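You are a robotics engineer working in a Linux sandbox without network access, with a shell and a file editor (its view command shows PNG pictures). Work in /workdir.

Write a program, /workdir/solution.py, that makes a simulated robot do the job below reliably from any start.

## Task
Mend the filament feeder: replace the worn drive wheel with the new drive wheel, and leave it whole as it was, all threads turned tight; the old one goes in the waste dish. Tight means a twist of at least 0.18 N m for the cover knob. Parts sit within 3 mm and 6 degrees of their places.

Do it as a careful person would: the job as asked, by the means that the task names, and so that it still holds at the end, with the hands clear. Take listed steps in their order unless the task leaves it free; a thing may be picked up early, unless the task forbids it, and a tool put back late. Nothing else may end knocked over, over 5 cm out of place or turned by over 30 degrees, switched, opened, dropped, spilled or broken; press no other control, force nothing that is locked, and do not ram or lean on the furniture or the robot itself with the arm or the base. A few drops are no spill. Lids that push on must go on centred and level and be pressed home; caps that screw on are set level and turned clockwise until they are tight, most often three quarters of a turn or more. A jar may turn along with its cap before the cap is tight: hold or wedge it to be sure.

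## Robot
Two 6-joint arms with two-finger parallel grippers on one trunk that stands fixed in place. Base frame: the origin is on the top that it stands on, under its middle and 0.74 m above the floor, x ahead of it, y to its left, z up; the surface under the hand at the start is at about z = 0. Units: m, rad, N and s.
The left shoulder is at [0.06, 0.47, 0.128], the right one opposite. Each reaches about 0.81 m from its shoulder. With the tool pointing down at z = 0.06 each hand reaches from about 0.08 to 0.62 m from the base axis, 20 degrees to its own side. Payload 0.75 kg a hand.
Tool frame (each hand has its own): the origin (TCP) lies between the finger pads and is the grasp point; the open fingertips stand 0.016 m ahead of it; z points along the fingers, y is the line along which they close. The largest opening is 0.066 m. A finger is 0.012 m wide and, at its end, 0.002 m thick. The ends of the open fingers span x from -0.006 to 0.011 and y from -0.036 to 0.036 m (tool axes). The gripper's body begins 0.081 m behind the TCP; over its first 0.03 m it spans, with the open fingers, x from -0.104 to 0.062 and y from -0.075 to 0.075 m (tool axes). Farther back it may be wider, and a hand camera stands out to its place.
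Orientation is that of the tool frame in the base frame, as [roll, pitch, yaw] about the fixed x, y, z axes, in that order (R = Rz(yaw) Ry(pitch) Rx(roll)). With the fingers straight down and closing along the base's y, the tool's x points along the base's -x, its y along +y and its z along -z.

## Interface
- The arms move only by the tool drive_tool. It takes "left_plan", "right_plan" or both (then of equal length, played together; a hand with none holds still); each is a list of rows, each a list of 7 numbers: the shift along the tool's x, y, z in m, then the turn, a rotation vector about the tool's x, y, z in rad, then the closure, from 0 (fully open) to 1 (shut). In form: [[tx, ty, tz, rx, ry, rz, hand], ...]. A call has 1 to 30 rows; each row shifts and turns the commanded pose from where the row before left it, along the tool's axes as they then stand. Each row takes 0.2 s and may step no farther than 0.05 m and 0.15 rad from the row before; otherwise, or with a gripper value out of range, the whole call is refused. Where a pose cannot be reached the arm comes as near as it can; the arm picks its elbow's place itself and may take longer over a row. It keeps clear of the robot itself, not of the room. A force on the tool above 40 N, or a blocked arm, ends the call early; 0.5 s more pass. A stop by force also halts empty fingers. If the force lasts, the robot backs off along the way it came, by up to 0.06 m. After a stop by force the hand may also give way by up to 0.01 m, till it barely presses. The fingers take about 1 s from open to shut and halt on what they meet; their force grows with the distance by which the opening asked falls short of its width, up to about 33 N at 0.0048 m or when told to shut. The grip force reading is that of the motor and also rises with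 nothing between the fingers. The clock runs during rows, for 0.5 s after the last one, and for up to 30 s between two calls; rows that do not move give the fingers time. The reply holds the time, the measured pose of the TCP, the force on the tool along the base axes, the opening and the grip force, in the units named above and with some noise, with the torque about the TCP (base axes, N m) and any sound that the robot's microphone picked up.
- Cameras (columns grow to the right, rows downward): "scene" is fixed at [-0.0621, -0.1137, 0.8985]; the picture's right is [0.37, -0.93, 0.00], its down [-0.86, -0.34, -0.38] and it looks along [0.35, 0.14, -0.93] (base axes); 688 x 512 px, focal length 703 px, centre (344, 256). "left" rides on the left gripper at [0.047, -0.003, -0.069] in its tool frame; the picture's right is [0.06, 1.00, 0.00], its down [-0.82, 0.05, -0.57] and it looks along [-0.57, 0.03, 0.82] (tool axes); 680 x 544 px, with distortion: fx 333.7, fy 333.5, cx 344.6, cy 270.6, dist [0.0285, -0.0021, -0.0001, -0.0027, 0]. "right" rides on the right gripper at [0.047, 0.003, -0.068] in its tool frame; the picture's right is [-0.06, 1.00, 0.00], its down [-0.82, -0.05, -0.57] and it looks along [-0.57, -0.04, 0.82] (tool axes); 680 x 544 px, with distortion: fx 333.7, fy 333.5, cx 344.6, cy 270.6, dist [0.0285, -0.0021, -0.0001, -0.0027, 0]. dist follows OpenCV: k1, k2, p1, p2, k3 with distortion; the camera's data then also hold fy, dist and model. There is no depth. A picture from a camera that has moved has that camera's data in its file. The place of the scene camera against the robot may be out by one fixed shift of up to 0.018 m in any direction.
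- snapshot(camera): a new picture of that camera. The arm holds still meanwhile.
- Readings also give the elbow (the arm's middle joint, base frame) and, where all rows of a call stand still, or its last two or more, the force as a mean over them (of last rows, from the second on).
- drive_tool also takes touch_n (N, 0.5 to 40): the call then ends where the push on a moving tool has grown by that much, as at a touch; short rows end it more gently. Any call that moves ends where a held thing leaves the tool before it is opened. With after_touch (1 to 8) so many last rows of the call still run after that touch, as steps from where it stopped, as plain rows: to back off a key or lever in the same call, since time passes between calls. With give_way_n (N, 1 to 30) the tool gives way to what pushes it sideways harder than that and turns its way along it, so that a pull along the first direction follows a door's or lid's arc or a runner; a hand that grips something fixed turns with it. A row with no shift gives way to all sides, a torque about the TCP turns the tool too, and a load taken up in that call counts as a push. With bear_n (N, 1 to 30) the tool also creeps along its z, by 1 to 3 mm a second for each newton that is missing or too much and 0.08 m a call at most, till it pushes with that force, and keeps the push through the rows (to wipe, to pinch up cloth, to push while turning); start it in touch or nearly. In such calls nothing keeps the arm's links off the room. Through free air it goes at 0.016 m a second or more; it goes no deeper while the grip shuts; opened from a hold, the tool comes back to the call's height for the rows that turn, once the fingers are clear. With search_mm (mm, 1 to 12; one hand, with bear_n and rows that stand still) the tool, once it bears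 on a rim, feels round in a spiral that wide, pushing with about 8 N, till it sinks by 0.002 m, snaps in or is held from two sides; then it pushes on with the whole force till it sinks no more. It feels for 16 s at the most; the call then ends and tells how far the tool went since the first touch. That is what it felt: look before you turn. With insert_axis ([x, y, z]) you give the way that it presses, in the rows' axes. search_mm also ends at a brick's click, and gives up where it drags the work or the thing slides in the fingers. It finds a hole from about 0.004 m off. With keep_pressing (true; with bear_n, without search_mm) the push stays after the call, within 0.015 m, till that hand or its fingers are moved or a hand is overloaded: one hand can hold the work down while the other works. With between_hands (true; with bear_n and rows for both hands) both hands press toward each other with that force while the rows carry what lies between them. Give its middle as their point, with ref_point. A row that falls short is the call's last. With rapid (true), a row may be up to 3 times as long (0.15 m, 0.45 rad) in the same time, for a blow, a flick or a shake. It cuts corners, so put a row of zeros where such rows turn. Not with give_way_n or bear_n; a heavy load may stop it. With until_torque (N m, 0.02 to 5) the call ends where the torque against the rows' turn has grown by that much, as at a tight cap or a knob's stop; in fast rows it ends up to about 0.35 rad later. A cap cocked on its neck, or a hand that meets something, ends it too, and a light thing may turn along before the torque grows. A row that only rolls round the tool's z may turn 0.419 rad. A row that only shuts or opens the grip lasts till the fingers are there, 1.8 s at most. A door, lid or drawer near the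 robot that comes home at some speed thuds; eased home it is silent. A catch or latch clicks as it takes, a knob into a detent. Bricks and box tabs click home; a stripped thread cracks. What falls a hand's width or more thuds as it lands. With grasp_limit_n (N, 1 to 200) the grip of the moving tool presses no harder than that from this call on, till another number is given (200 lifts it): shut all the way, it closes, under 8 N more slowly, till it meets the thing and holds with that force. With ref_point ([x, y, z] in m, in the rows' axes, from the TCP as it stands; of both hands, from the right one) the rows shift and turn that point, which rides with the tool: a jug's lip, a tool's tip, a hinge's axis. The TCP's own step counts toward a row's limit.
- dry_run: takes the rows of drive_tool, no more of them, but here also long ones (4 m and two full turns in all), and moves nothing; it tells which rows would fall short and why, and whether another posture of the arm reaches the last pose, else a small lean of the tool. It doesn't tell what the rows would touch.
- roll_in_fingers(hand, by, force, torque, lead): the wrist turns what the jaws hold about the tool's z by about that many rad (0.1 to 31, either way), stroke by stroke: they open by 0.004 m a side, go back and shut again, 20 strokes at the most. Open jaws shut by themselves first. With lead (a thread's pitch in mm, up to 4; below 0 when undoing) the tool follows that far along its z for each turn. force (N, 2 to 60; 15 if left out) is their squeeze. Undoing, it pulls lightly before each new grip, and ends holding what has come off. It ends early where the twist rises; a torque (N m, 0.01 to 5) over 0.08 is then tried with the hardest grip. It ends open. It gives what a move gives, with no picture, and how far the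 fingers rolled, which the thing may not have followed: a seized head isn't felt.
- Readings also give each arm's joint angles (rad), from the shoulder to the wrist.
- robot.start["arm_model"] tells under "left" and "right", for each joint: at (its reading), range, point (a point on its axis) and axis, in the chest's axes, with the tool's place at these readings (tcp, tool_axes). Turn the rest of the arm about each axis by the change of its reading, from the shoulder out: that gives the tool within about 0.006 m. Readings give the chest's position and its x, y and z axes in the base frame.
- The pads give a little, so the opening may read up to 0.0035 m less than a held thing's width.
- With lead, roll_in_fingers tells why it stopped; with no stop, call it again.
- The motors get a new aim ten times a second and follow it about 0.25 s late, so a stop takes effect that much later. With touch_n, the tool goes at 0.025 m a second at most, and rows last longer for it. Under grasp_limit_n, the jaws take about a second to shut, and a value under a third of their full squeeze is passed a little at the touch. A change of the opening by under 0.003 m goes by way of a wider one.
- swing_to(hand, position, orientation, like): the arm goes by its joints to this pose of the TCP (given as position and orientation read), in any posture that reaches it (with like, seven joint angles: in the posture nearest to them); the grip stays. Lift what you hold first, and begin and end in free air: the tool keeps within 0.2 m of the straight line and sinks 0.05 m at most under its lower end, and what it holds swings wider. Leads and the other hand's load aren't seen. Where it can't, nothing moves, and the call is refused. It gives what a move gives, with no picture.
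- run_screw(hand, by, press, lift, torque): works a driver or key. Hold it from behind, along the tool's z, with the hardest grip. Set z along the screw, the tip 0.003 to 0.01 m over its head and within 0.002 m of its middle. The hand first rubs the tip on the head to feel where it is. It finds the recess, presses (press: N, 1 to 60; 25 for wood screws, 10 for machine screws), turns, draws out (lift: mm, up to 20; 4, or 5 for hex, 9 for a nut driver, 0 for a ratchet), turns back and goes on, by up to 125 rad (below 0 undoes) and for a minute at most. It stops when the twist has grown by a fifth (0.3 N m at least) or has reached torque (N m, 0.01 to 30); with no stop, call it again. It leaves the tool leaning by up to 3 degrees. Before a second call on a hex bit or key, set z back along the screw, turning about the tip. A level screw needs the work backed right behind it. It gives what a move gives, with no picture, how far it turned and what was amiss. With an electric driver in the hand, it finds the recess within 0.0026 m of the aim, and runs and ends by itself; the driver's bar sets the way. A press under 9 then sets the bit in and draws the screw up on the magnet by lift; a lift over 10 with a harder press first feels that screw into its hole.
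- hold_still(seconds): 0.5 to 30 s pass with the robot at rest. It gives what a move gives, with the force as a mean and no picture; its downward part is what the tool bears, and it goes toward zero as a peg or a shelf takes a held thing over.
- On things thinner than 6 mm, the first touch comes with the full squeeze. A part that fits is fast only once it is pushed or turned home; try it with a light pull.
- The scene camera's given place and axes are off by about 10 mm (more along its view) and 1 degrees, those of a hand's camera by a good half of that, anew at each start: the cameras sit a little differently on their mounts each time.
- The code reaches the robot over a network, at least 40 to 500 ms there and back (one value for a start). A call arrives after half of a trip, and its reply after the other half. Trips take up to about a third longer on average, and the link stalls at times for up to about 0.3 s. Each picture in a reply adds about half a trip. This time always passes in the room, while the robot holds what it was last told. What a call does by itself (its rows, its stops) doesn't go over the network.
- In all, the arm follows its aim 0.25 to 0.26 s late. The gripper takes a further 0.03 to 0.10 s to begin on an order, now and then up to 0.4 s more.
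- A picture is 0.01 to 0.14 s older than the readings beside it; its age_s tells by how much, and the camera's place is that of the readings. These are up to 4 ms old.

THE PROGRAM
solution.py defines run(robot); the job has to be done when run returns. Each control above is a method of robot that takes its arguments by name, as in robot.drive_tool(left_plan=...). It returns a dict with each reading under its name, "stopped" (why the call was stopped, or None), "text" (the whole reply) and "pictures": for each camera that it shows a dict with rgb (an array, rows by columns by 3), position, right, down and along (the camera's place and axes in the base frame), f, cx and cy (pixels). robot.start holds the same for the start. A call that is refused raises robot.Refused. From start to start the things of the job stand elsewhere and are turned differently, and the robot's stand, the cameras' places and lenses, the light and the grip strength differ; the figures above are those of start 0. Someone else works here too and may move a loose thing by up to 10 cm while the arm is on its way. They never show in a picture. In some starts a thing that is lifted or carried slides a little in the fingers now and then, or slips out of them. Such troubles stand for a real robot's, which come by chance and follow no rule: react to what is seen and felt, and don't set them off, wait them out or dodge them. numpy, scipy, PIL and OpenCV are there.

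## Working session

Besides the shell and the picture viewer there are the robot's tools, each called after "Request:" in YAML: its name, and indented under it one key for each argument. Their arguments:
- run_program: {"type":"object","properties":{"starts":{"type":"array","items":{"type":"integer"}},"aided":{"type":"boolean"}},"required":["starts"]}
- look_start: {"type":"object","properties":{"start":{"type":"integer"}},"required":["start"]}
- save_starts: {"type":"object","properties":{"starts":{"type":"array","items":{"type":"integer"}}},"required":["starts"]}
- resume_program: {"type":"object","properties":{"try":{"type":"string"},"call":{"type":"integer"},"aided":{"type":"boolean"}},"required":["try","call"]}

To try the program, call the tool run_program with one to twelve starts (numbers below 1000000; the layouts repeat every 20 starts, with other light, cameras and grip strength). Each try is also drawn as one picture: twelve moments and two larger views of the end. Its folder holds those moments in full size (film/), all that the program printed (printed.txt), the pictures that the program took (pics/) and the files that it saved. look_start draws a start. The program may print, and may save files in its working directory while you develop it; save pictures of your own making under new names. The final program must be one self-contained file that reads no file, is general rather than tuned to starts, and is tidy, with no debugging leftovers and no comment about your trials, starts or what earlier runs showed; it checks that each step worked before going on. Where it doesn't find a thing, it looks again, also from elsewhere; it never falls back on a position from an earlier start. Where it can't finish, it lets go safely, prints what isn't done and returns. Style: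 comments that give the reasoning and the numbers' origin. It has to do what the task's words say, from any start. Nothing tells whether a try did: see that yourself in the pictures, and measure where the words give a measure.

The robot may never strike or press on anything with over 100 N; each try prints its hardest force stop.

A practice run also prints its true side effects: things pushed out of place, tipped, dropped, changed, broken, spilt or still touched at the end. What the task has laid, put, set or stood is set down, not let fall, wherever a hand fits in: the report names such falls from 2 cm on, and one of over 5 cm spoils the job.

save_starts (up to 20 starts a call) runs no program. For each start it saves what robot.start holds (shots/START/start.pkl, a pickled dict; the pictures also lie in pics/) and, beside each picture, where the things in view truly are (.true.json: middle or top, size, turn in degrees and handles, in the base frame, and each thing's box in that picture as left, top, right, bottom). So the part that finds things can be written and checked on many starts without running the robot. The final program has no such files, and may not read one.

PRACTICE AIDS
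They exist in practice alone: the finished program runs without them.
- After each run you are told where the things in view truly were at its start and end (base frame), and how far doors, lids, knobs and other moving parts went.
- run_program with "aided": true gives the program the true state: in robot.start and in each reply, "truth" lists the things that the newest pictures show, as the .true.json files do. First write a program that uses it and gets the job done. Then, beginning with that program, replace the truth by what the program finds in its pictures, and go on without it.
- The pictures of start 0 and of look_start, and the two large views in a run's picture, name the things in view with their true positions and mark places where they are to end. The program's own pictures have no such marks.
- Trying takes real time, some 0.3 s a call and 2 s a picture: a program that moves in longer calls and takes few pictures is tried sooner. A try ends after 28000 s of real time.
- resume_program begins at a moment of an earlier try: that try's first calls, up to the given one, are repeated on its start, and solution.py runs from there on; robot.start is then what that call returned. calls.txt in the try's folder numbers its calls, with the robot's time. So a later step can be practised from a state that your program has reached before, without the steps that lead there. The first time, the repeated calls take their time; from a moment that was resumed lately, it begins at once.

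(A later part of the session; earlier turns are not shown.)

```bash
cd /workdir && cat src/c_things.py && sed -n 1,380p src/d_job.py
```

```text
# ------------------------------------------------------------------ the things

# All sizes are in millimetres and were measured in hand-camera pictures. A thing's frame lies at
# its foot; the feeder's lies under the shaft, with x along the filament's way.
PIN, STUD = (33.5, 10.5), (0, -20.4)


def peg(x, y, zs, radius, tip):
    """A pin whose last two millimetres taper to the radius `tip`."""
    top = ring(x, y, zs[1], tip, 14)
    return [Solid(ring(x, y, zs[0], radius), ring(x, y, zs[1] - 2, radius), top), Mark(top)]


def feeder_shape():
    shape = [Mark([(-53.8, -44.1, 12.9), (53.8, -44.1, 12.9), (53.8, 44.1, 12.9), (-53.8, 44.1, 12.9)], vague=0.7),
             block((-30, 30), (-21, 21), (12.9, 51.7), drawn=False),                    # the motor
             Solid(*[ring(x, y, z, 4, 16) for x in (-36, 36) for y in (-22.8, 24.6) for z in (51.7, 59.6)], vague=0.2),
             cylinder(0, 18.8, (62.7, 70.35), 7.2), Mark(ring(0, 18.8, 70.35, 3.05)),   # the idler
             cylinder(*STUD, (59.6, 78), 4.7), *peg(*STUD, (78, 99.5), 2.87, 2.05),
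             *peg(0, 0, (59.6, 77), 2.45, 1.6)]                                         # the shaft
    for end in (-1, 1):     # guide block, pin, brass fitting, blue collar and the plate's screw
        shape += [block((end * 28.4, end * 38.9), (1.2, 19.6), (59.6, 78), vague=0.15),
                  *peg(end * PIN[0], PIN[1], (78, 88.2), 2.5, 1.5),
                  Solid(*[ring(66.8, 10.4, end * x, 4.47, 6)[:, ::-1] for x in (38.9, 48.6)]),
                  Solid(*[ring(66.8, 10.4, end * x, 3.65)[:, ::-1] for x in (48.6, 51)]),
                  Mark(ring(end * 42, 0, 12.9, 4.15), vague=0.3)]
    return shape


def wheel_shape(radius, z=0.0):
    """A wheel's teeth are too fine to follow: it passes for a cylinder of their mean radius."""
    return [cylinder(0, 0, (z, z + 14.8), radius, vague=0.25), Mark(ring(0, 0, z + 14.8, 2.7))]


def cover_shape(z=0.0):
    holes = ((0, 0, 6.5), (*PIN, 3.1), (-PIN[0], PIN[1], 3.1), (*STUD, 3.4))
    return [block((-40, 40), (-26.9, 25.1), (z, z + 8))] + [Mark(ring(x, y, z + 8, r)) for x, y, r in holes]


def knob_shape():
    angles = np.radians(36 * np.arange(10)[:, None] + [-11.2, -7.7, 7.7, 11.2]).ravel()
    lobes = np.tile([12.0, 13.53, 13.53, 12.0], 10)[:, None] * np.c_[np.cos(angles), np.sin(angles)]
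    foot, skirt, top = (np.c_[lobes, np.full(40, z)] for z in (0, 0.3, 13.3))
    return [Mark(foot), Mark(top), Solid(skirt, top, rims=False), Mark(ring(0, 0, 13.3, 3.3))]


def dish_shape(height):
    return [Mark([(x, y, height) for x, y in ((-60, -50), (60, -50), (60, 50), (-60, 50))])]


def pole_shape():
    return [Mark(ring(0, 0, z, 60 if z < 50 else 24, 12)) for z in range(0, 500, 25)]


class Thing:
    """Something on the table. `pose` is that of its foot, as last seen."""

    def __init__(self, name, shape, size, hues=()):
        self.name, self.shape, self.size, self.hues = name, shape, np.array(size) / 1000, hues
        self.outlines = self.size[None, :2]     # length and width from above, for each way it may lie
        self.pose = None

    def candidates(self, view, z=0.0, tolerance=1.0, hidden=False):
        """Poses of the patches that have its colour and size, for a foot at the height z.

        Those of just the right size come first, and among them the nearest to its last place.
        """
        last, found = np.zeros(2) if self.pose is None else self.pose[:2, 3], []
        for rank, hue in enumerate(self.hues):
            for pose, *sides in patches(view, hue, z + 0.6 * self.size[2], hidden):
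                excess = sides - self.outlines
                excess[:, 0] -= excess[:, 0].clip(0, self.size[2])      # seen aslant, its height adds to its length
                misfit = np.abs(excess).max(1).min() / (0.0035 + 0.06 * self.size[1])
                if misfit < tolerance:
                    found.append(((rank, misfit > 1, norm(pose[:2, 3] - last)), shift(z=z) @ pose))
        return [pose for _, pose in sorted(found, key=lambda pair: pair[0])]

    def gap_to(self, points):
        """How far these points lie outside its outline, seen from above."""
        return norm(np.maximum(np.abs(apply(inv(self.pose), points)[..., :2]) - self.size[:2] / 2, 0), axis=-1)


class Part(Thing):
    """A part of the feeder.

    seat: its foot in the feeder's frame; free: the height from which it is clear of its pegs;
    holes: where those go through it; pinch: where the fingertips take it; lead: how far the hand
    stands off that place toward its camera; width: the opening read when it is held; opening:
    the one to come down round it with; turns: those at which it looks different; grips: the
    hand's headings, against the part, at which the pads lie well on it; headings: those, against
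    the feeder, at which the fingers have room on its seat.
    """

    def __init__(self, name, shape, size, hues, place, *,
                 seat, free, holes, pinch, lead=0, width, opening, turns, grips, headings):
        super().__init__(name, shape, size, hues)
        self.place = place
        self.seat, self.pinch, self.holes = (np.array(points) / 1000 for points in (seat, pinch, holes))
        self.free, self.lead, self.width, self.opening = np.array([free, lead, width, opening]) / 1000
        self.turns, self.grips, self.headings = (np.radians(angles) for angles in (turns, grips, headings))
        self.middle = np.array([*self.pinch[:2], self.size[2] / 2])
        self.outlines = np.array([self.size[:2], self.size[::2]])

    def flipped(self, T):
        """Each part looks the same upside down: the other pose that its picture allows."""
        return T @ frame(turn([0, np.pi, 0]), (0, 0, self.size[2]))

    def facing_up(self, T):
        return T if T[2, 2] > 0 else self.flipped(T)

    def postures(self, T):
        """Poses in which it leans, or lies on its side, where it would stand at T."""
        poses = []
        for tilt, ways in ((0.45, 8), (0.95, 8), (np.pi / 2, 16)):
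            rise = self.size[1] / 2 * np.sin(tilt) + self.size[2] / 2 * (np.cos(tilt) - 1)
            for way in np.arange(8) / ways * 2 * np.pi:
                lean = turn(yaw_turn(way) @ [tilt, 0, 0])
                poses += [shift(z=rise) @ tipped(pose, lean, apply(T, self.middle)) for pose in turned(T, self.turns)]
        return poses

    def grasp(self, pose, heading, lean=0.0):
        """The tool's pose that pinches it: as straight down as the closing line allows, then leant about that."""
        across = pose[:3, :3] @ hanging((0, 0, 0), heading)[:3, 1]
        ahead = np.cross(across, [0, 0, -1])
        ahead /= norm(ahead) + 1e-9
        R = np.c_[ahead, across, np.cross(ahead, across)] @ turn([0, lean, 0])
        # A leaning finger reaches lower by its corner, 6 mm off its middle line.
        middle = apply(pose, self.middle) + [0, 0, 0.006 * abs(np.sin(lean))]
        return frame(R, middle) @ shift(self.lead, 0, self.middle[2] - self.pinch[2] - TIP)


# ------------------------------------------------------------------ the job

TRAVEL = 0.15       # height of the TCP at which hand and load clear the feeder
REACH = 0.55        # level distance from the shoulder up to which a hand works well pointing down
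LEAN = np.pi / 6    # up to this lean the gripper's body stays clear of the table
STEEP = np.pi / 4   # and up to this one when it works on top of the feeder
THREAD = 0.006      # the knob runs off its thread this far above the cover
ON_PEGS = 0.008     # a part this near to its seat can only get lower than its pegs by being on them
TWIST = 0.33        # N m: the 0.18 asked for, plus the wrist's friction and the reading's scatter
LIGHT, FIRM = 0.45, 1.0     # how hard the hand presses on the knob while it turns it
PLATE, DECK = 0.013, 0.06   # heights of the feeder's base plate and of the deck under its cover
LOBE = np.pi / 5    # the knob has ten lobes
ALL_ROUND = np.radians(np.arange(0, 360, 12))
FEEDER, TABLE, HAND, WASTE, ASTRAY = "on its seat", "on the table", "in the hand", "in the waste dish", "astray"

# By how much (m, rad) a guessed pose may be off, for a thing that stands and for one that may lean.
STANDING, LEANING = [0.02, 0.02, 0.006, 0.02, 0.02, 0.2], [0.008, 0.008, 0.008, 0.2, 0.2, 0.2]
# A part in plain sight has over 0.85 of its edges in place. Chance fits stay under 0.8 in a wide
# search, and under 0.7 near one pose.
SURE, LIKELY, FOUND = 0.85, 0.8, 0.7


@cache
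def hand_shape(opening):
    """Bodies round the fingers, the camera and the gripper itself, in the tool's frame."""
    fingers = [(x, side * (500 * opening + thick), z) for side in (-1, 1)
               for z, xs, thick in ((16, (-6, 11), 3), (-81, (-20, 34), 33)) for x in xs]
    return [Solid(fingers), block((25, 85), (-25, 25), (-130, -52)), block((-115, 70), (-75, 75), (-300, -81))]


def clearance(poses, things, opening=OPENING):
    """The least distance between the hand, at any of these poses, and these things."""
    points = np.vstack([apply(thing.pose, piece.edges[::2, :3]) for thing in things for piece in thing.shape])
    return min(body.gap_to(apply(inv(T), points)) for T in poses for body in hand_shape(opening))


def approach(T):
    """Both ends of the hand's last stretch toward a grasp."""
    return [T @ shift(z=-0.04), T]


class Job:
    def __init__(self, robot):
        self.robot = robot
        self.arms = [Arm(robot, side) for side in ("left", "right")]
        self.arm = None         # the arm at work; the other one is parked
        self.held = None        # the part in its fingers
        self.in_hand = None     # that part's pose in the tool's frame
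        self.missed = []        # the tool's poses at which a grasp has failed
        self.failures = 0       # how many looks and steps have failed
        self.table = None       # the scene picture with nothing moved yet
        self.scene_shift = np.zeros(3)
        self.rise = 0.0         # height of the knob's foot over the cover
        self.stud = None        # where the knob stood when the hand came to it
        self.tight = False

        wheel = dict(seat=(0, 0, 60.3), free=77, holes=[(0, 0, 0)], pinch=(0, 0, 4), width=16.8, opening=24,
                     turns=[0], grips=range(0, 360, 12), headings=[90, -90])
        self.worn = Part("worn wheel", wheel_shape(9.0), (18, 18, 14.8), [ANY], FEEDER, **wheel)
        self.new = Part("new wheel", wheel_shape(8.7), (18, 18, 14.8), [YELLOW, ANY], TABLE, **wheel)
        # The lead lets the camera see the feeder past the held cover's end.
        self.cover = Part("cover", cover_shape(), (80, 52, 8), [TEAL], FEEDER, seat=(0, 0, 78), free=99.5,
                          holes=[(*STUD, 0), (*PIN, 0), (-PIN[0], PIN[1], 0)], pinch=(0, -0.9, 1.5), lead=7,
                          width=51.6, opening=64.6, turns=[-4, 0, 4, 176, 180, 184], grips=[0, 180], headings=[0, 180])
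        self.knob = Part("knob", knob_shape(), (27, 27, 13.3), [YELLOW], FEEDER, seat=(*STUD, 86), free=99.5,
                         holes=[(0, 0, 0)], pinch=(0, 0, 5.5), width=25.4, opening=38.4,
                         turns=range(0, 36, 6), grips=range(0, 360, 36), headings=range(0, 360, 12))
        self.parts = [self.worn, self.new, self.cover, self.knob]
        self.feeder = Thing("feeder", None, (108, 88, 100))
        self.waste = Thing("waste dish", dish_shape(22), (120, 100, 22), [RED])
        self.spares = Thing("spares dish", dish_shape(13), (120, 100, 13), [GREEN])
        self.pole = Thing("pole", pole_shape(), (120, 120, 500))    # the robot's trunk
        self.pole.pose = np.eye(4)
        self.bare_feeder = feeder_shape()
        self.put(self.new, TABLE)

    def put(self, part, place):
        """Note where a part is now, and what the feeder then looks like."""
        part.place, self.held = place, part if place == HAND else None
        self.feeder.shape = list(self.bare_feeder)
        if FEEDER in (self.worn.place, self.new.place):
            self.feeder.shape += wheel_shape(8.85, 60.3)
        if self.cover.place == FEEDER:
            self.feeder.shape += cover_shape(78)
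        if self.knob.place == FEEDER:
            self.feeder.shape.append(cylinder(*STUD, (86, 105), 14.5, drawn=False))

    def lying(self, but=None):
        """The things known to stand on the table."""
        things = [self.pole, self.feeder, self.waste, self.spares]
        things += [part for part in self.parts if part.place in (TABLE, WASTE)]
        return [thing for thing in things if thing.pose is not None and thing is not but]

    def seat_of(self, part, rise=0.0):
        return self.feeder.pose @ shift(*part.seat) @ shift(z=rise)

    # ---- getting about

    def merit(self, poses, things, opening=OPENING):
        """Rate the hand's poses: first by reach and 3 mm of room, then by more room and an easy wrist."""
        room = clearance(poses, things, opening)
        strain, overreach = max(map(self.arm.strain, poses)), max(map(self.arm.overreach, poses))
        return 100 * (min(room - 0.003, 0) - overreach) - 10 * (strain > 1) + min(room, 0.03) - 0.006 * strain

    def travel(self, goal):
        """Rise to the travel height and go over to a pose's place, round the pole."""
        arm = self.arm

        def aloft(T):
            return arm.within_reach(shift(z=max(0, TRAVEL - T[2, 3])) @ T)

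        if arm.pose[2, 3] < TRAVEL - 0.01:
            arm.move(aloft(arm.pose))
        route = [aloft(goal)]
        if clearance(arm.between(arm.pose, route[0]), [self.pole]) < 0.02:
            hub = (0.23, np.sign(arm.shoulder[1]) * 0.1, TRAVEL)    # the hand can turn all round there
            wrists = [np.clip(arm.wrist_at(T), -2.5, 2.5) + arm.bearing(hub) - arm.bearing(T[:3, 3])
                      for T in (arm.pose, goal)]
            route = [hanging(hub, arm.bearing(hub) - np.clip(wrist, -WRIST, WRIST)) for wrist in wrists] + route
        for T in route:
            arm.move(T, 0.035)

    def hover(self, place):
        """Go to above a place, or as near to it as pole and reach allow, and open empty fingers wide.

        After a failure the camera looks from another side.
        """
        arm, wrist = self.arm, (0, 1.5, -1.5)[self.failures % 3]
        place = place[:2] * max(1, 0.13 / norm(place[:2]))
        poses = [arm.within_reach(hanging((*place, TRAVEL), heading)) for heading in ALL_ROUND]
        self.travel(max(poses, key=lambda T: self.merit([T], [self.pole]) - 0.005 * abs(arm.wrist_at(T) - wrist)))
        if not self.held and arm.closure > 0.1:
            arm.grip(OPENING)

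    def park(self):
        """Take the arm to its own side, out of the other's way and out of the scene picture."""
        side = np.sign(self.arm.shoulder[1])
        self.travel(hanging((0.3, side * 0.47, 0.16), -side * 0.8))

    def use(self, arm):
        if self.arm not in (arm, None):
            self.park()
        self.arm = arm

    def nearest_arm(self, place):
        return min(self.arms, key=lambda arm: arm.span(place))

    def carrier(self, start, goal):
        """The arm for a way: one that reaches both ends, else the one that reaches the first."""
        arms = [arm for arm in self.arms if max(arm.span(start), arm.span(goal)) < REACH]
        return min(arms, key=lambda arm: arm.span(goal)) if arms else self.nearest_arm(start)

    # ---- looking

    def overview(self):
        """A scene picture, with the dishes' places brought up to date from it."""
        view = View(self.robot.snapshot(camera="scene")["pictures"]["scene"])
        view.pose = shift(*self.scene_shift) @ view.pose
        self.sight_dishes(view)
        return view

    def look(self):
        """A hand picture with the fingers and their load masked; the load is measured on the way."""
        arm = self.arm
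        view = arm.look()
        if self.held:
            self.check_hold()
            self.sight_load(view)
            view.block_out(apply(arm.pose @ self.in_hand, corners_of(self.held.shape)))
        for side in (-1, 1):
            view.block_out(apply(arm.pose, finger_corners(arm.width, side)))
        return view

    def lookouts(self, near):
        """Pictures of the whole table: the scene camera's, then the hands' from all over, nearest first."""
        self.park()
        yield self.overview()
        spots = [np.array([x, y, 0]) for x in (0.17, 0.33) for y in (-0.27, -0.09, 0.09, 0.27)]
        for spot in sorted(spots, key=lambda spot: norm(spot - near)):
            if not self.held:
                self.use(self.nearest_arm(spot))
            self.hover(spot)
            view = self.look()
            self.sight_dishes(view)
            yield view

    def at_hand(self, pose):
        """Whether a place is on the work table, within the arms' reach."""
        x, y, _ = place = pose[:3, 3]
        return x > -0.05 and abs(y) < 0.45 and np.hypot(x, y) > 0.065 and self.nearest_arm(place).span(place) < 0.7

    def sight_dishes(self, view):
        for dish in (self.waste, self.spares):
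            dish.pose = next(filter(self.at_hand, dish.candidates(view)), dish.pose)

    def holds(self):
        return self.held is not None and self.arm.width > self.held.width - 0.004

    def check_hold(self):
        if not self.holds():
            raise Trouble(f"the {self.held.name} has left the fingers")

    def sight_load(self, view):
        """Measure the held part, which may have slid or swung between the pads."""
        tool, part, spread = self.arm.pose, self.held, [0.005] * 3 + [0.1] * 3
        fit = match(view, [tool @ self.in_hand], part.shape, 0.004, spread)
        if fit[1] < 0.75:
            slid = [tool @ shift(z=out) @ tipped(self.in_hand, turn([0, swing, 0]), np.array([0, 0, TIP / 2]))
                    for swing in np.radians(range(-90, 91, 10)) for out in (-0.004, 0, 0.004)]
            guesses = [T for pose in slid for T in turned(pose, part.turns)]
            fit = best_of([fit, match(view, guesses, part.shape, 0.006, spread)])
        print(f"  in hand {part.name} {fit[1]:.2f}", self.arm.gap(self.in_hand, inv(tool) @ fit[0]) * [1e3, 1e3, 1e3, 57, 57, 57])
        if fit[1] > 0.65:
            self.in_hand = inv(tool) @ fit[0]

    def calibrate(self):
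        """Measure the hand camera's place with the pale table behind the dark fingers."""
        arm, side, fits = self.arm, np.sign(self.arm.shoulder[1]), []
        for heading in (1.1, 1.7, 0.5):
            self.travel(hanging((0.26, side * 0.47, TRAVEL), -side * heading))
            arm.move(shift(z=-0.04) @ arm.pose)
            fits.append(arm.find_mount())
            if fits[-1][1] > SURE:
                break
        arm.mount, share = best_of(fits)
        print("  mount", [fit[1] for fit in fits], arm.gap(arm.stated_mount, arm.mount) * 1000)
        if share < 0.5:
            raise Trouble(f"the {arm.side} camera does not show its fingers")

    def survey(self):
        """Measure both hand cameras, and find the feeder, the dishes and the new wheel."""
        for arm in self.arms:
            self.use(arm)
            self.calibrate()
        self.park()
        self.table = self.overview()
        self.feeder.pose = self.closed_feeder(self.table)
        if self.feeder.pose is None:
            self.seek_feeder()
        seen = self.feeder.pose[:3, 3]
        self.use(self.nearest_arm(seen))
        self.seek_feeder()
        # The scene camera is out by a fixed shift of a few centimetres at the most.
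        if norm(self.feeder.pose[:3, 3] - seen) < 0.05:
            self.scene_shift = self.feeder.pose[:3, 3] - seen
        self.table.pose = shift(*self.scene_shift) @ self.table.pose
        self.sight_dishes(self.table)
        self.new.pose = next(iter(self.likely_places(self.new, self.table)), None)
        print("  scene shift", self.scene_shift)

    # ---- finding the feeder

    def closed_feeder(self, view):
        """The feeder's pose by the colours of its cover and knob, or None."""
        for cover in filter(self.at_hand, self.cover.candidates(view, 0.078)):
            for knob in self.knob.candidates(view, 0.086):
                x, y = apply(inv(cover), knob[:3, 3])[:2]
                if abs(x) < 0.01 and 0.01 < abs(y) < 0.03:
                    return cover @ standing((0, 0, -0.078), np.pi * (y > 0))
        return None

    def sight_feeder(self, view, span, level):
        """Measure the feeder. With `level`, it also tells by how much the arm's readings are out."""
        arm, feeder = self.arm, self.feeder
        guess = shift(z=-feeder.pose[2, 3]) @ feeder.pose
        spread = [0.02, 0.02, 0.02, 0.06, 0.06, 0.15] if level else [0.02, 0.02, 0.002, 0.003, 0.003, 0.1]
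        least = 0.05 if self.held is self.cover and not level else 0.25

        def enough(T, share, margin=0.0):
            # Glare takes many of its edges; but a poor fit that has strayed may have caught on the wrong ones.
            strayed = norm(arm.gap(guess, T) / ([0.003] * 3 + [0.03] * 3)) > 1
            return share > (0.65 if strayed else 0.45) + margin

        T, share = match(view, [guess], feeder.shape, 0.004, spread, least)
        print(f"  feeder {level} {share:.2f}", arm.gap(feeder.pose, T) * [1e3, 1e3, 1e3, 57, 57, 57])
        if not enough(T, share, 0.2):
            wider = match(view, turned(guess, np.radians(range(-20, 21, 4))), feeder.shape, span, spread, 2 * least)
            T, share = best_of([(T, share), wider])
            print(f"  feeder wide {share:.2f}", arm.gap(feeder.pose, T) * [1e3, 1e3, 1e3, 57, 57, 57])
        if not enough(T, share):
            return False
        if level:
            T = inv(view.pose) @ T
            arm.level_by(T)
            view.pose = arm.camera
            T = view.pose @ T
        feeder.pose = upright(T, 0.085)
        return True

    def check_feeder(self, level=False):
        """Measure the feeder from close by. Under the held cover too little of it may show."""
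        view = self.look()
        if self.held is self.cover:
            self.sight_feeder(view, 0.008, False)
        elif not self.sight_feeder(view, 0.025, level):
            raise Trouble("the feeder is not where it was")
        return view

    def visit_feeder(self):
        """Look for the feeder at its last place: from above, or from beside if the cover is in the way."""
        if self.held is self.cover:
            over = self.cover.grasp(self.seat_of(self.cover, 0.055), self.heading_at_feeder(self.cover))
            self.travel(max((over @ shift(y=y) for y in (-0.085, 0.085)), key=lambda T: self.merit([T], [self.pole])))
        else:
            self.hover(self.feeder.pose[:3, 3])
        return self.sight_feeder(self.look(), 0.055, True)

    def seek_feeder(self):
        feeder = self.feeder
        if feeder.pose is not None and self.visit_feeder():
            return
        for view in self.lookouts((0.25, 0, 0) if feeder.pose is None else feeder.pose[:3, 3]):
            pose = self.closed_feeder(view)
            if pose is None and feeder.pose is not None:
                T, share = match(view, turned(feeder.pose, np.radians(range(-90, 91, 6))), feeder.shape, 0.12,
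                                 [0.02, 0.02, 0.002, 0.003, 0.003, 0.1])
                pose = upright(T, 0) if share > 0.5 else None
            if pose is not None:
                feeder.pose = pose
                if self.visit_feeder():
                    return
        raise Trouble("the feeder was not found")

    def seated(self, part, view):
        """Measure a part that should be on its seat; tell whether it is."""
        knob = part is self.knob
        guesses = turned(self.seat_of(part, self.rise * knob), part.turns if knob else [0])
        T, share = match(view, guesses, part.shape, 0.004, [0.002, 0.002, 0.01, 0.03, 0.03, 0.3])
        T = inv(self.seat_of(part)) @ T
        print(f"  seated {part.name} {share:.2f}", T[:3, 3] * 1000, np.degrees(T[:2, 2]), np.degrees(yaw_of(T)).round(1))
        # One picture tells a height to about 2 mm.
        if share < 0.6 or norm(T[:2, 3]) > 0.003 or T[2, 3] > 0.0035 + THREAD * knob or tilt_of(T) > 0.07:
            return False
        part.pose = self.seat_of(part, T[2, 3]) @ standing((0, 0, 0), yaw_of(T))
        if knob:
            self.rise = T[2, 3]
        return True

    # ---- finding loose parts

    def has_room(self, part, T):
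        """Whether a part can be at this pose: not in another part's place, nor in the feeder but on its own peg."""
        middle = apply(T, part.middle)
        if any(other.gap_to(middle) < 0.012 for other in self.parts if other in self.lying(but=part)):
            return False
        local = apply(inv(self.feeder.pose), middle)
        return norm((local - part.seat)[:2]) < 0.008 or min(piece.gap_to(local) for piece in self.feeder.shape) > 0.002

    def likely_places(self, part, view):
        """Where a loose part may be by its colour. One that has gone astray may also lie on the feeder."""
        feeder = view.silhouette(apply(self.feeder.pose, corners_of(self.feeder.shape)), 6)
        places = part.candidates(view, 0.002, 2.2, feeder)
        if part.place == ASTRAY:
            for z in (PLATE, 0.086 if self.cover.place == FEEDER else DECK):
                places = [T for T in part.candidates(view, z, 2.2) if self.feeder.gap_to(T[:3, 3]) == 0] + places
        return [T for T in places if self.at_hand(T) and self.has_room(part, T)]

    def sight(self, part, view, searches, enough):
        """Measure a loose part by the best of these searches (guesses, span, spread); tell whether it was found."""
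        def fits():
            for guesses, span, spread in searches:
                height = apply(guesses[0], part.middle)[2]
                bare = view.without(self.feeder.shape, self.feeder.pose, height + 0.025)
                T, share = match(bare, guesses, part.shape, span, spread, 0.65)
                # A smaller round thing nearer to the camera looks alike, and so do the two wheels but for the brass.
                risen = apply(T, part.middle)[2] - height
                yellow = view.share_of(YELLOW, apply(T, corners_of(part.shape))) > 0.15
                print(f"   try {share:.2f}", apply(T, part.middle) * 1000, round(np.degrees(tilt_of(T))), round(risen * 1000), round(view.share_of(YELLOW, apply(T, corners_of(part.shape))), 2)) if share > 0.65 else 0
                if abs(risen) < 0.018 and yellow == (YELLOW in part.hues) and self.has_room(part, T):
                    yield T, share

        T, share = best_of(fits())
        print(f"  sight {part.name} {share:.2f}", T is not None and self.arm.gap(part.pose, T) * [1e3, 1e3, 1e3, 57, 57, 57])
        if share > enough:
            # The arm's readings lean by up to 6 degrees, so what leans by less than twice that stands.
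            part.pose = upright(part.facing_up(T), part.size[2]) if tilt_of(T) < 0.2 else T
        return share > enough
```

```bash
cd /workdir && sed -n 380,910p src/d_job.py | head -290
```

```text
    def by_feeder(self, part):
        return part.place == ASTRAY and self.feeder.gap_to(part.pose[:3, 3]) < 0.03

    def look_at(self, part):
        """A hand picture. The feeder is measured first if the part may lie on it."""
        view, before = self.look(), self.feeder.pose
        if self.by_feeder(part) and self.sight_feeder(view, 0.025, True):
            part.pose = self.feeder.pose @ inv(before) @ part.pose
        return view

    def follow(self, part, span):
        """Measure a loose part afresh near its last pose. One that leans may have settled or rolled a little."""
        view, leans = self.look_at(part), tilt_of(part.pose) > 0.01
        if self.sight(part, view, [([part.pose], span, LEANING if leans else STANDING)], FOUND):
            return
        settled = [tipped(part.pose, turn(angles), apply(part.pose, part.middle))
                   for angles in product((0, -0.25, 0.25), repeat=3)]
        if not (leans and self.sight(part, view, [(settled, span, LEANING)], LIKELY)):
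            raise Trouble(f"the {part.name} is not where it was")

    def visit(self, part):
        """Look for a loose part from above its last place; tell whether it was found."""
        self.hover(part.pose[:3, 3])
        view = self.look_at(part)
        self.sight_dishes(view)
        # Beyond 0.35 m a wheel is under 17 pixels wide, and any speck fits it.
        places = [T for T in self.likely_places(part, view) if norm(T[:3, 3] - view.pose[:3, 3]) < 0.35]
        places = places[:8] + [upright(part.facing_up(part.pose), 0)]
        if self.by_feeder(part):
            places += [self.seat_of(part)]
            if ANY in part.hues:    # a wheel's colour is lost among the shadows there: try the whole deck
                places += [self.feeder.pose @ shift(0.016 * x, 0.017 * y, DECK)
                           for x in range(-2, 3) for y in (-1, 0, 1)]
        stands = [(turned(T, part.turns), 0.008, STANDING) for T in places]
        leans = [(part.postures(T), 0.008, LEANING) for T in places]
        return self.sight(part, view, stands, SURE) or self.sight(part, view, stands + leans, LIKELY)

    def seek(self, part):
        """Find a loose part, and note what kind of place it is in."""
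        def places():
            yield from [part.pose] * 3 * (part.pose is not None)
            for view in self.lookouts((self.feeder if part.pose is None else part).pose[:3, 3]):
                for pose in self.likely_places(part, view)[:2]:
                    self.use(self.nearest_arm(pose[:3, 3]))
                    yield pose

        for part.pose in places():
            if self.visit(part):
                part.pose = part.facing_up(part.pose)
                return self.put(part, self.place_of(part))
            self.failures += 1
        raise Trouble(f"the {part.name} was not found")

    def place_of(self, part):
        middle = apply(part.pose, part.middle)
        if middle[2] < 0.045:
            in_dish = part is self.worn and self.waste.pose is not None and self.waste.gap_to(middle) == 0
            return WASTE if in_dish else TABLE
        if norm(middle - apply(self.seat_of(part), part.middle)) < 0.015:
            self.put(part, FEEDER)
            view = self.look()
            if self.sight_feeder(view, 0.025, True) and self.seated(part, view):
                return FEEDER
        return ASTRAY

    # ---- taking

    def heading_at_feeder(self, part, lean=0.0):
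        return max(part.headings,
                   key=lambda heading: self.merit(approach(part.grasp(self.seat_of(part), heading, lean)), [self.pole]))

    def best_grip(self, part):
        """Heading and lean of the hand for a loose part: along the part's axis, as far as there is room.

        The knob is taken from its top; for the others either end will do.
        """
        wanted = self.heading_at_feeder(part)

        def merit(grip):
            T = part.grasp(part.pose, *grip)
            tried = sum(norm(Arm.gap(T, old) / ([0.01] * 3 + [0.4] * 3)) < 1 for old in self.missed)
            askew = (dip_of if part is self.knob else tilt_of)(inv(part.pose) @ T)
            return (self.merit(approach(T), self.lying(but=part), part.opening)
                    - 0.2 * askew - 0.1 * tried - 0.04 * (part is self.cover and grip[0] != wanted))

        grips = [(heading, LEAN * lean) for heading in part.grips for lean in (0, -0.5, 0.5, -1, 1)]
        return max((grip for grip in grips if tilt_of(part.grasp(part.pose, *grip)) < LEAN + 0.1), key=merit)

    def close_on(self, part, grip, measure):
        """Come down round a part, measuring it afresh at each height, and shut the fingers on it."""
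        arm = self.arm

        def grasp(height):
            return part.grasp(part.pose, *grip) @ shift(z=-height)

        self.travel(grasp(0.04))
        arm.grip(part.opening)
        for height in (0.04, 0.018, 0.006):
            arm.move(grasp(height))
            measure(height)
        self.missed.append(grasp(0))
        arm.move(grasp(0))
        print("  grasp miss", np.degrees(grip).round(), arm.gap(grasp(0), arm.pose) * [1e3, 1e3, 1e3, 57, 57, 57])
        self.take_hold(part)
        self.missed.pop()

    def take_hold(self, part):
        arm = self.arm
        if abs(arm.grip(0) - part.width) > 0.003:
            raise Trouble(f"the fingers missed the {part.name}")
        print("  width", arm.width)
        hand = arm.pose @ frame(turn([np.pi, 0, 0]))    # its z axis points from the part to the hand
        self.in_hand = inv(arm.pose) @ hand @ part.facing_up(inv(hand) @ part.pose)
        # The fingers centre it, and since they hold it, it is near their tips.
        middle = apply(self.in_hand, part.middle)
        tips = middle.clip([-part.lead - 0.006, 0, 0.005], [-part.lead + 0.006, 0, TIP + 0.002])
        self.in_hand = shift(*tips - middle) @ self.in_hand
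        self.put(part, HAND)

    def pull_off(self, part):
        """Draw the held part straight up off its pegs, watching that the feeder stays behind."""
        arm = self.arm
        top, before = arm.pose, self.misplacement(part)[1]
        for rise in (0.004, 0.010, part.free - part.seat[2] + 0.008):
            arm.move(shift(z=rise) @ top, 0.004)
            print("  pulled", arm.gap(top, arm.pose) * 1000, arm.width, arm.reply[arm.side + "_force"])
            self.check_feeder()
            if rise > 0.008 and self.misplacement(part)[1] < before + 0.002:
                arm.move(top, 0.004)
                self.let_go(part, FEEDER)
                raise Trouble(f"the {part.name} does not come off")

    def take_off(self, part, lean=0.0):
        def measure(height):
            self.check_feeder(level=height > 0.01)
            part.pose = self.seat_of(part)

        part.pose = self.seat_of(part)
        self.close_on(part, (self.heading_at_feeder(part, lean), lean), measure)
        self.pull_off(part)

    def take_loose(self, part):
        self.close_on(part, self.best_grip(part), lambda height: self.follow(part, 0.025 if height > 0.02 else 0.006))

    def pick_up(self, part, goal):
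        if part.pose is not None:
            self.use(self.carrier(part.pose[:3, 3], goal))
        self.seek(part)
        place, on_feeder = part.pose[:3, 3], part.place == ASTRAY
        if part.place not in (TABLE, ASTRAY) or part is not self.due():
            return      # it has turned up where it may stay
        if self.arm.span(place) > REACH and self.arm is not self.nearest_arm(place):
            return      # it has turned up on the other arm's side
        self.take_loose(part)
        if on_feeder:
            self.pull_off(part)

    # ---- putting down

    def holding(self, place, heading):
        """The tool's pose that has the held part upright with its foot at this place.

        The hand leans by 30 degrees at the most. A wheel that was taken lying then still
        leans as much, well short of the 50 at which it would fall on its side again.
        """
        T = standing(place, heading - heading_of(inv(self.in_hand))) @ inv(self.in_hand)
        axis = np.cross(T[:3, 2], [0, 0, -1])
        return tipped(T, turn(max(0, dip_of(T) - LEAN) * axis / (norm(axis) + 1e-9)), place + self.held.middle)

    def free_spot(self, part, arms):
        """Bare table that these arms reach, with room for the part and for the hand."""
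        spots = np.array([(x, y, 0) for x in np.arange(0.1, 0.4, 0.01) for y in np.arange(-0.34, 0.35, 0.01)])
        radius = norm(part.size[:2]) / 2
        wanted = 0.035 if dip_of(self.in_hand) < 1 else 0.1     # a leaning hand needs more, and its part may roll
        spans = np.array([norm(spots[:, :2] - arm.shoulder[:2], axis=1) for arm in arms])
        room = np.min([thing.gap_to(spots) - radius for thing in self.lying(but=part)]
                      + [norm(spots - self.feeder.pose[:3, 3], axis=1) - 0.11, norm(spots, axis=1) - 0.16], axis=0)
        # The scene picture shows the table's edge, and whatever else may lie about.
        _, saturation, brightness = self.table.tints
        bare = (saturation < 0.2) & (brightness > 0.5) & (self.table.clear > 0)
        rim = spots[:, None] + ring(0, 0, 0, radius + 0.6 * wanted, 16)
        share = bare[self.table.index(self.table.pixel(apply(inv(self.table.pose), rim)))].mean(1)
        merit = (np.minimum(room, wanted) + 0.1 * share - (spans.max(0) > REACH - 0.005)
                 - 0.03 * np.abs(spans - 0.36).max(0) - 0.03 * norm(spots - self.feeder.pose[:3, 3], axis=1))
        print("  spot", spots[merit.argmax()], "room", room[merit.argmax()], "bare", share[merit.argmax()])
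        return spots[merit.argmax()]

    def set_down(self, part, spot, place):
        arm = self.arm

        def merit(heading):
            return self.merit([self.holding(spot, heading)], self.lying(), part.opening)

        # If there is a choice, the hand should also be able to take it again from the other side.
        heading = max(ALL_ROUND, key=lambda heading: merit(heading) + 0.02 * merit(heading + np.pi))
        self.travel(self.holding(spot, heading))
        arm.move(self.holding(spot + [0, 0, 0.04], heading))
        view = self.look()
        print("  red", view.share_of(RED, ring(*spot, 0.03, 12)))
        if place == WASTE and view.share_of(RED, ring(*spot, 0.03, 12)) < 0.6:
            raise Trouble("the waste dish is not where it was")
        arm.move(self.holding(spot + [0, 0, 0.012], heading), 0.01)
        if not arm.lower(0.03):
            raise Trouble(f"there was nothing under the {part.name}")
        print("  set down", (arm.pose @ self.in_hand)[:3, 3], arm.upthrust)
        self.let_go(part, TABLE)
        arm.move(shift(z=0.04) @ arm.pose)
        self.follow(part, 0.01)
        self.put(part, place)

    def let_go(self, part, place):
        self.check_hold()
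        part.pose = self.arm.pose @ self.in_hand
        if tilt_of(part.pose) < np.arctan2(*part.size[1:]):     # it leans too little to fall on its side
            part.pose = upright(part.pose, part.middle[2])
        self.arm.release(part.opening)
        self.put(part, place)

    def put_aside(self, part, arms):
        self.overview()
        self.set_down(part, self.free_spot(part, arms), TABLE)

    def discard(self, part):
        self.overview()
        if self.waste.pose is None and all(self.waste.pose is None for _ in self.lookouts(self.feeder.pose[:3, 3])):
            raise Trouble("the waste dish was not found")
        self.hover(self.waste.pose[:3, 3])
        self.sight_dishes(self.look())
        self.set_down(part, self.waste.pose[:3, 3] + [0, 0, 0.004], WASTE)      # its floor is 4 mm thick

    # ---- putting on

    def well_held(self, part):
        """Whether the held part can go on with the hand nearly upright, and at a heading that has room."""
        turn_left = heading_of(inv(self.in_hand)) - self.heading_at_feeder(part)
        return tilt_of(self.in_hand) < 0.2 and (part is not self.cover or np.cos(turn_left) > 0)

    def misplacement(self, part):
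        """How far the held part's holes are from their pegs, and its foot above its seat."""
        T = inv(self.seat_of(part)) @ self.arm.pose @ self.in_hand
        print("  offset", T[:3, 3] * 1000, np.degrees(T[:2, 2]), np.degrees(yaw_of(T)).round(1))
        return norm((apply(T, part.holes) - part.holes)[:, :2], axis=1).max(), T[2, 3]

    def slip_on(self, part):
        """Bring the held part's holes over their pegs and lower it till it rests."""
        arm, heading = self.arm, self.heading_at_feeder(part)
        top, rest = part.free - part.seat[2], THREAD * (part is self.knob)

        def at(height):
            spin = 0 if part is self.cover else heading - heading_of(inv(self.in_hand))
            return self.seat_of(part, height) @ standing((0, 0, 0), spin) @ inv(self.in_hand)

        def measure(level=False):
            self.check_feeder(level)
            return self.misplacement(part)

        if part is self.cover:
            self.seek_feeder()
        self.travel(at(top + 0.03))
        for _ in range(3):
            for gap in (0.03, 0.018, 0.01):
                arm.move(at(top + gap), 0.012)
                measure(level=gap > 0.015)
            for gap in (0.006, 0.005, 0.004, 0.004):
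                arm.move(at(top + gap), least=LEAST_FINE_STEP)
                aside, height = measure()
                if aside < 0.001:       # the pegs' tapers guide it in from there
                    break
            for push in range(4):
                touched = arm.lower(max(0, height) + 0.004)
                aside, height = measure()
                if height < -0.006:
                    raise Trouble(f"there was nothing under the {part.name}")
                if height < rest + 0.004:
                    if touched and aside < ON_PEGS:
                        return
                elif height < top - 0.004:      # it has jammed on its way down: set it straight
                    arm.move(at(height), touching=True)
                elif push == 0:
                    # On the peg's taper a push is enough, and circling there would drag the feeder about.
                    if arm.bear() < 0.003:
                        arm.bear(search_mm=4)
                    aside, height = self.misplacement(part)
                else:
                    break
            self.pull_off(part)
        raise Trouble(f"the {part.name} would not go on")

    def fit(self, part):
```

```bash
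cd /workdir && sed -n 670,910p src/d_job.py
```

```text
        self.slip_on(part)
        self.let_go(part, FEEDER)
        self.rise = THREAD
        self.arm.move(shift(z=0.025) @ self.arm.pose, 0.01)
        if not self.seated(part, self.check_feeder()):
            raise Trouble(f"the {part.name} is not on its seat")

    # ---- the knob

    def over_knob(self, heading, height=0.0):
        """The hand's pose round the knob. When that is down it stays higher, lest a fingertip catch the cover."""
        return self.knob.grasp(self.seat_of(self.knob, max(self.rise, 0.002) + height), heading)

    def plan_stroke(self):
        """The headings, against the feeder, between which the wrist works the knob: half a turn where there is room."""
        def sweep(first):
            return [self.over_knob(first + LOBE * k) for k in np.arange(-0.5, lobes + 0.6, 0.5)]

        for lobes in (5, 4, 3):
            first = max(ALL_ROUND, key=lambda first: self.merit(sweep(first), [self.pole]))
            poses = sweep(first)
            if clearance(poses, [self.pole]) > 0.008 and all(abs(self.arm.wrist_at(T)) < WRIST for T in poses):
                break
        return first, first + LOBE * lobes

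    def measure_knob(self, level=False):
        if not self.seated(self.knob, self.check_feeder(level)):
            raise Trouble("the knob is not on its stud")

    def reach_knob(self, heading):
        self.travel(self.over_knob(heading))
        self.arm.grip(self.knob.opening)
        for height in (0.03, 0.014, 0.005, 0):
            self.arm.move(self.over_knob(heading, height))
            self.measure_knob(level=height > 0.01)
        self.stud = self.knob.pose[:2, 3]

    def grip_knob(self):
        """Shut the fingers with each pad across two lobes: so the grip is firmest and turns nothing by itself."""
        arm, knob = self.arm, self.knob
        heading = yaw_of(knob.pose) + LOBE * round((heading_of(arm.pose) - yaw_of(knob.pose)) / LOBE)
        # A hand that is slightly off centre walks the feeder away grip by grip, so it aims a little back.
        back = np.clip(0.2 * (self.stud - knob.pose[:2, 3]), -0.0012, 0.0012)
        goal = shift(*back) @ self.over_knob(heading - yaw_of(self.feeder.pose))
        arm.settle(goal)
        print("  centred", arm.gap(goal, arm.pose) * [1e3, 1e3, 1e3, 57, 57, 57])
        if abs(arm.grip(0) - knob.width) > 0.003:
            raise Trouble("the fingers missed the knob")

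    def turn_knob(self, angle, pace, press, **options):
        """Grip the knob and turn it; tell whether it went all the way.

        The hand presses meanwhile: the feeder turns along unless it is held down.
        """
        arm = self.arm
        self.grip_knob()
        arm.press(press)
        print("  pressed", arm.reply[arm.side + "_force"], arm.twist, arm.width)
        done = arm.roll(angle, pace, **options)
        print("  final", done, arm.twist, arm.reply[arm.side + "_force"])
        return done

    def spin_knob(self, angle):
        """Turn the knob unless it binds, as it may at either end of its thread; tell whether it ran freely.

        Near those ends the stroke is slow: a fast one runs on for 0.35 rad after a stop, feeder and all.
        """
        pace = 0.4 if 0.0016 < self.rise < THREAD - 0.001 else 0.11
        return self.turn_knob(angle, pace, LIGHT, until_torque=0.1)

    def regrip_knob(self, heading):
        """Open, turn the wrist back to this heading, and tell how far the knob has risen since the last look."""
        arm, before = self.arm, self.rise
        arm.release(self.knob.opening)
        print("  released", (arm.pose[2, 3] - self.over_knob(heading)[2, 3]) * 1000, arm.width)
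        if (sunk := self.over_knob(heading)[2, 3] - arm.pose[2, 3]) > 0.003:
            arm.move(shift(z=sunk) @ arm.pose)
        if lobes := round((arm.wrist_at(self.over_knob(heading)) - arm.wrist_at(arm.pose)) / LOBE):
            arm.roll(lobes * LOBE)
        self.measure_knob()
        return self.rise - before

    def unscrew(self):
        """Undo the knob till a full turn, which is 1 mm on its thread, raises it no more; then lift it off."""
        (first, last), rises = self.plan_stroke(), []
        full_turn = int(np.ceil(1.9 * np.pi / (last - first)))
        self.reach_knob(first)
        free = False
        while len(rises) < full_turn or self.rise < THREAD - 0.002 or sum(rises[-full_turn:]) > 0.0004:
            if len(rises) > 12 * full_turn:
                raise Trouble("the knob does not come off its thread")
            tight = not free and self.rise < 0.002
            free = self.turn_knob(-2 * LOBE, 0.1, FIRM) if tight else self.spin_knob(first - last)
            rises.append(self.regrip_knob(first))
        self.grip_knob()
        self.take_hold(self.knob)
        self.pull_off(self.knob)

    def screw(self):
        """Run the knob down and tighten it. If it doesn't run, it comes off for a new start."""
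        (first, last), rises = self.plan_stroke(), []
        self.reach_knob(last)
        while len(rises) < 6 or sum(rises[-6:]) < -0.0006:
            free = self.spin_knob(last - first)
            rises.append(self.regrip_knob(last))
            if not free and self.rise < 0.002:
                return self.tighten(last)
        return self.unscrew() if self.rise > THREAD / 2 else self.turn_over()

    def turn_over(self):
        """Take off a knob that spins on the cover: its thread takes from one face only, and it is upside down.

        Twice the hand takes it leaning one way and sets it down leaning the other. The first time
        tips it by 75 degrees, past the 64 at which it falls on its rim; the second sets it upright.
        """
        knob = self.knob
        self.take_off(knob, STEEP)
        self.in_hand = knob.flipped(self.in_hand)
        self.put_aside(knob, [self.arm])
        self.take_loose(knob)

    def tighten(self, heading):
        """Twist the knob till, in a fresh grip, it stands the full twist and hardly turns."""
        knob = self.knob
        for _ in range(8):
            before = inv(self.feeder.pose) @ knob.pose
            # Pads that start on a crest slip by up to 20 degrees before they lie flat and catch.
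            reached = not self.turn_knob(0.55, 0.025, FIRM, until_torque=TWIST)
            self.regrip_knob(heading)
            gained = (yaw_of(before) - yaw_of(inv(self.feeder.pose) @ knob.pose) + 0.15) % LOBE - 0.15
            print("  turned", np.degrees(gained).round(1))
            if reached and gained < 0.06:
                self.tight = True
                return
        raise Trouble("the knob does not get tight")

    # ---- the order of work

    def due(self):
        """The part to be dealt with next, or None when the job is done."""
        order = [part for part in self.parts if part.place in (HAND, ASTRAY)]
        if self.new.place != FEEDER:
            order += [part for part in (self.knob, self.cover, self.worn) if part.place == FEEDER]
            order += [self.new if self.worn.place == WASTE else self.worn]
        else:
            order += [self.cover if self.cover.place != FEEDER else None if self.tight else self.knob]
        return order[0]

    def advance(self, part):
        """Take a part one step farther."""
        goal = (self.waste if part is self.worn and self.waste.pose is not None else self.feeder).pose[:3, 3]
        going_on = part is self.new or self.new.place == FEEDER
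        if part.place in (TABLE, ASTRAY):
            self.pick_up(part, goal)
        elif part.place == FEEDER:
            self.use(self.carrier(self.feeder.pose[:3, 3], goal))
            if part is not self.knob:
                self.take_off(part)
            elif going_on:
                self.screw()
            else:
                self.unscrew()
        elif self.arm.span(goal) > REACH and self.arm is not self.nearest_arm(goal):
            self.put_aside(part, self.arms)     # the other arm takes it on from there
        elif part is self.worn:
            self.discard(part)
        elif going_on and self.well_held(part):
            self.fit(part)
        else:
            self.put_aside(part, [self.arm])

    def free_hand(self):
        """Make it safe to move off. A part that is down on its pegs may have caught there, so it is left there."""
        arm, part = self.arm, self.held
        if part and not self.holds():
            x, y = apply(arm.pose @ self.in_hand, part.middle)[:2]
            part.pose = standing((x, y, 0), yaw_of(arm.pose @ self.in_hand))
            self.put(part, ASTRAY)
        elif part:
            aside, height = self.misplacement(part)
            if aside < ON_PEGS and height < part.free - part.seat[2] - 0.004:
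                self.let_go(part, FEEDER)
        if not self.held and arm.closure == 1:
            arm.release(arm.width + 0.01)

    def recover(self, part):
        """Get clear after a step with this part has failed, and take nothing about it for granted."""
        self.free_hand()
        if part.place in (HAND, FEEDER):
            self.seek_feeder()
        if part.place == FEEDER:
            part.pose = self.seat_of(part)
            self.put(part, ASTRAY)

    def mend(self):
        """Work step by step. Thirteen steps do the job; the rest are there for hand-overs and troubles."""
        self.survey()
        failed, troubles = None, []
        for _ in range(40):
            try:
                if failed:
                    self.recover(failed)
                failed = self.due()
                if failed is None:
                    return
                self.advance(failed)
                failed = None
            except Trouble as trouble:
                self.failures += 1
                troubles.append(str(trouble))
                if troubles.count(str(trouble)) > 3:
                    raise
                print(f"Trouble: {trouble}.")
        raise Trouble("too many steps have failed")

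    def leave(self):
        """End with empty hands, clear of the work."""
        with suppress(Trouble):
            self.free_hand()
            if self.held:
                self.put_aside(self.held, [self.arm])
        with suppress(Trouble):
            self.park()

    def undone(self):
        goals = {self.worn: WASTE, self.new: FEEDER, self.cover: FEEDER, self.knob: FEEDER}
        items = [f"the {part.name} is not {goal}" for part, goal in goals.items() if part.place != goal]
        return items + ["the knob has not been tightened"] * (not self.tight)


def run(robot):
    job = Job(robot)
    try:
        job.mend()
    except Trouble as trouble:
        print(f"Giving up: {trouble}.")
    job.leave()
    print("Not done: " + "; ".join(job.undone()) + "." if job.undone() else "Done.")
```

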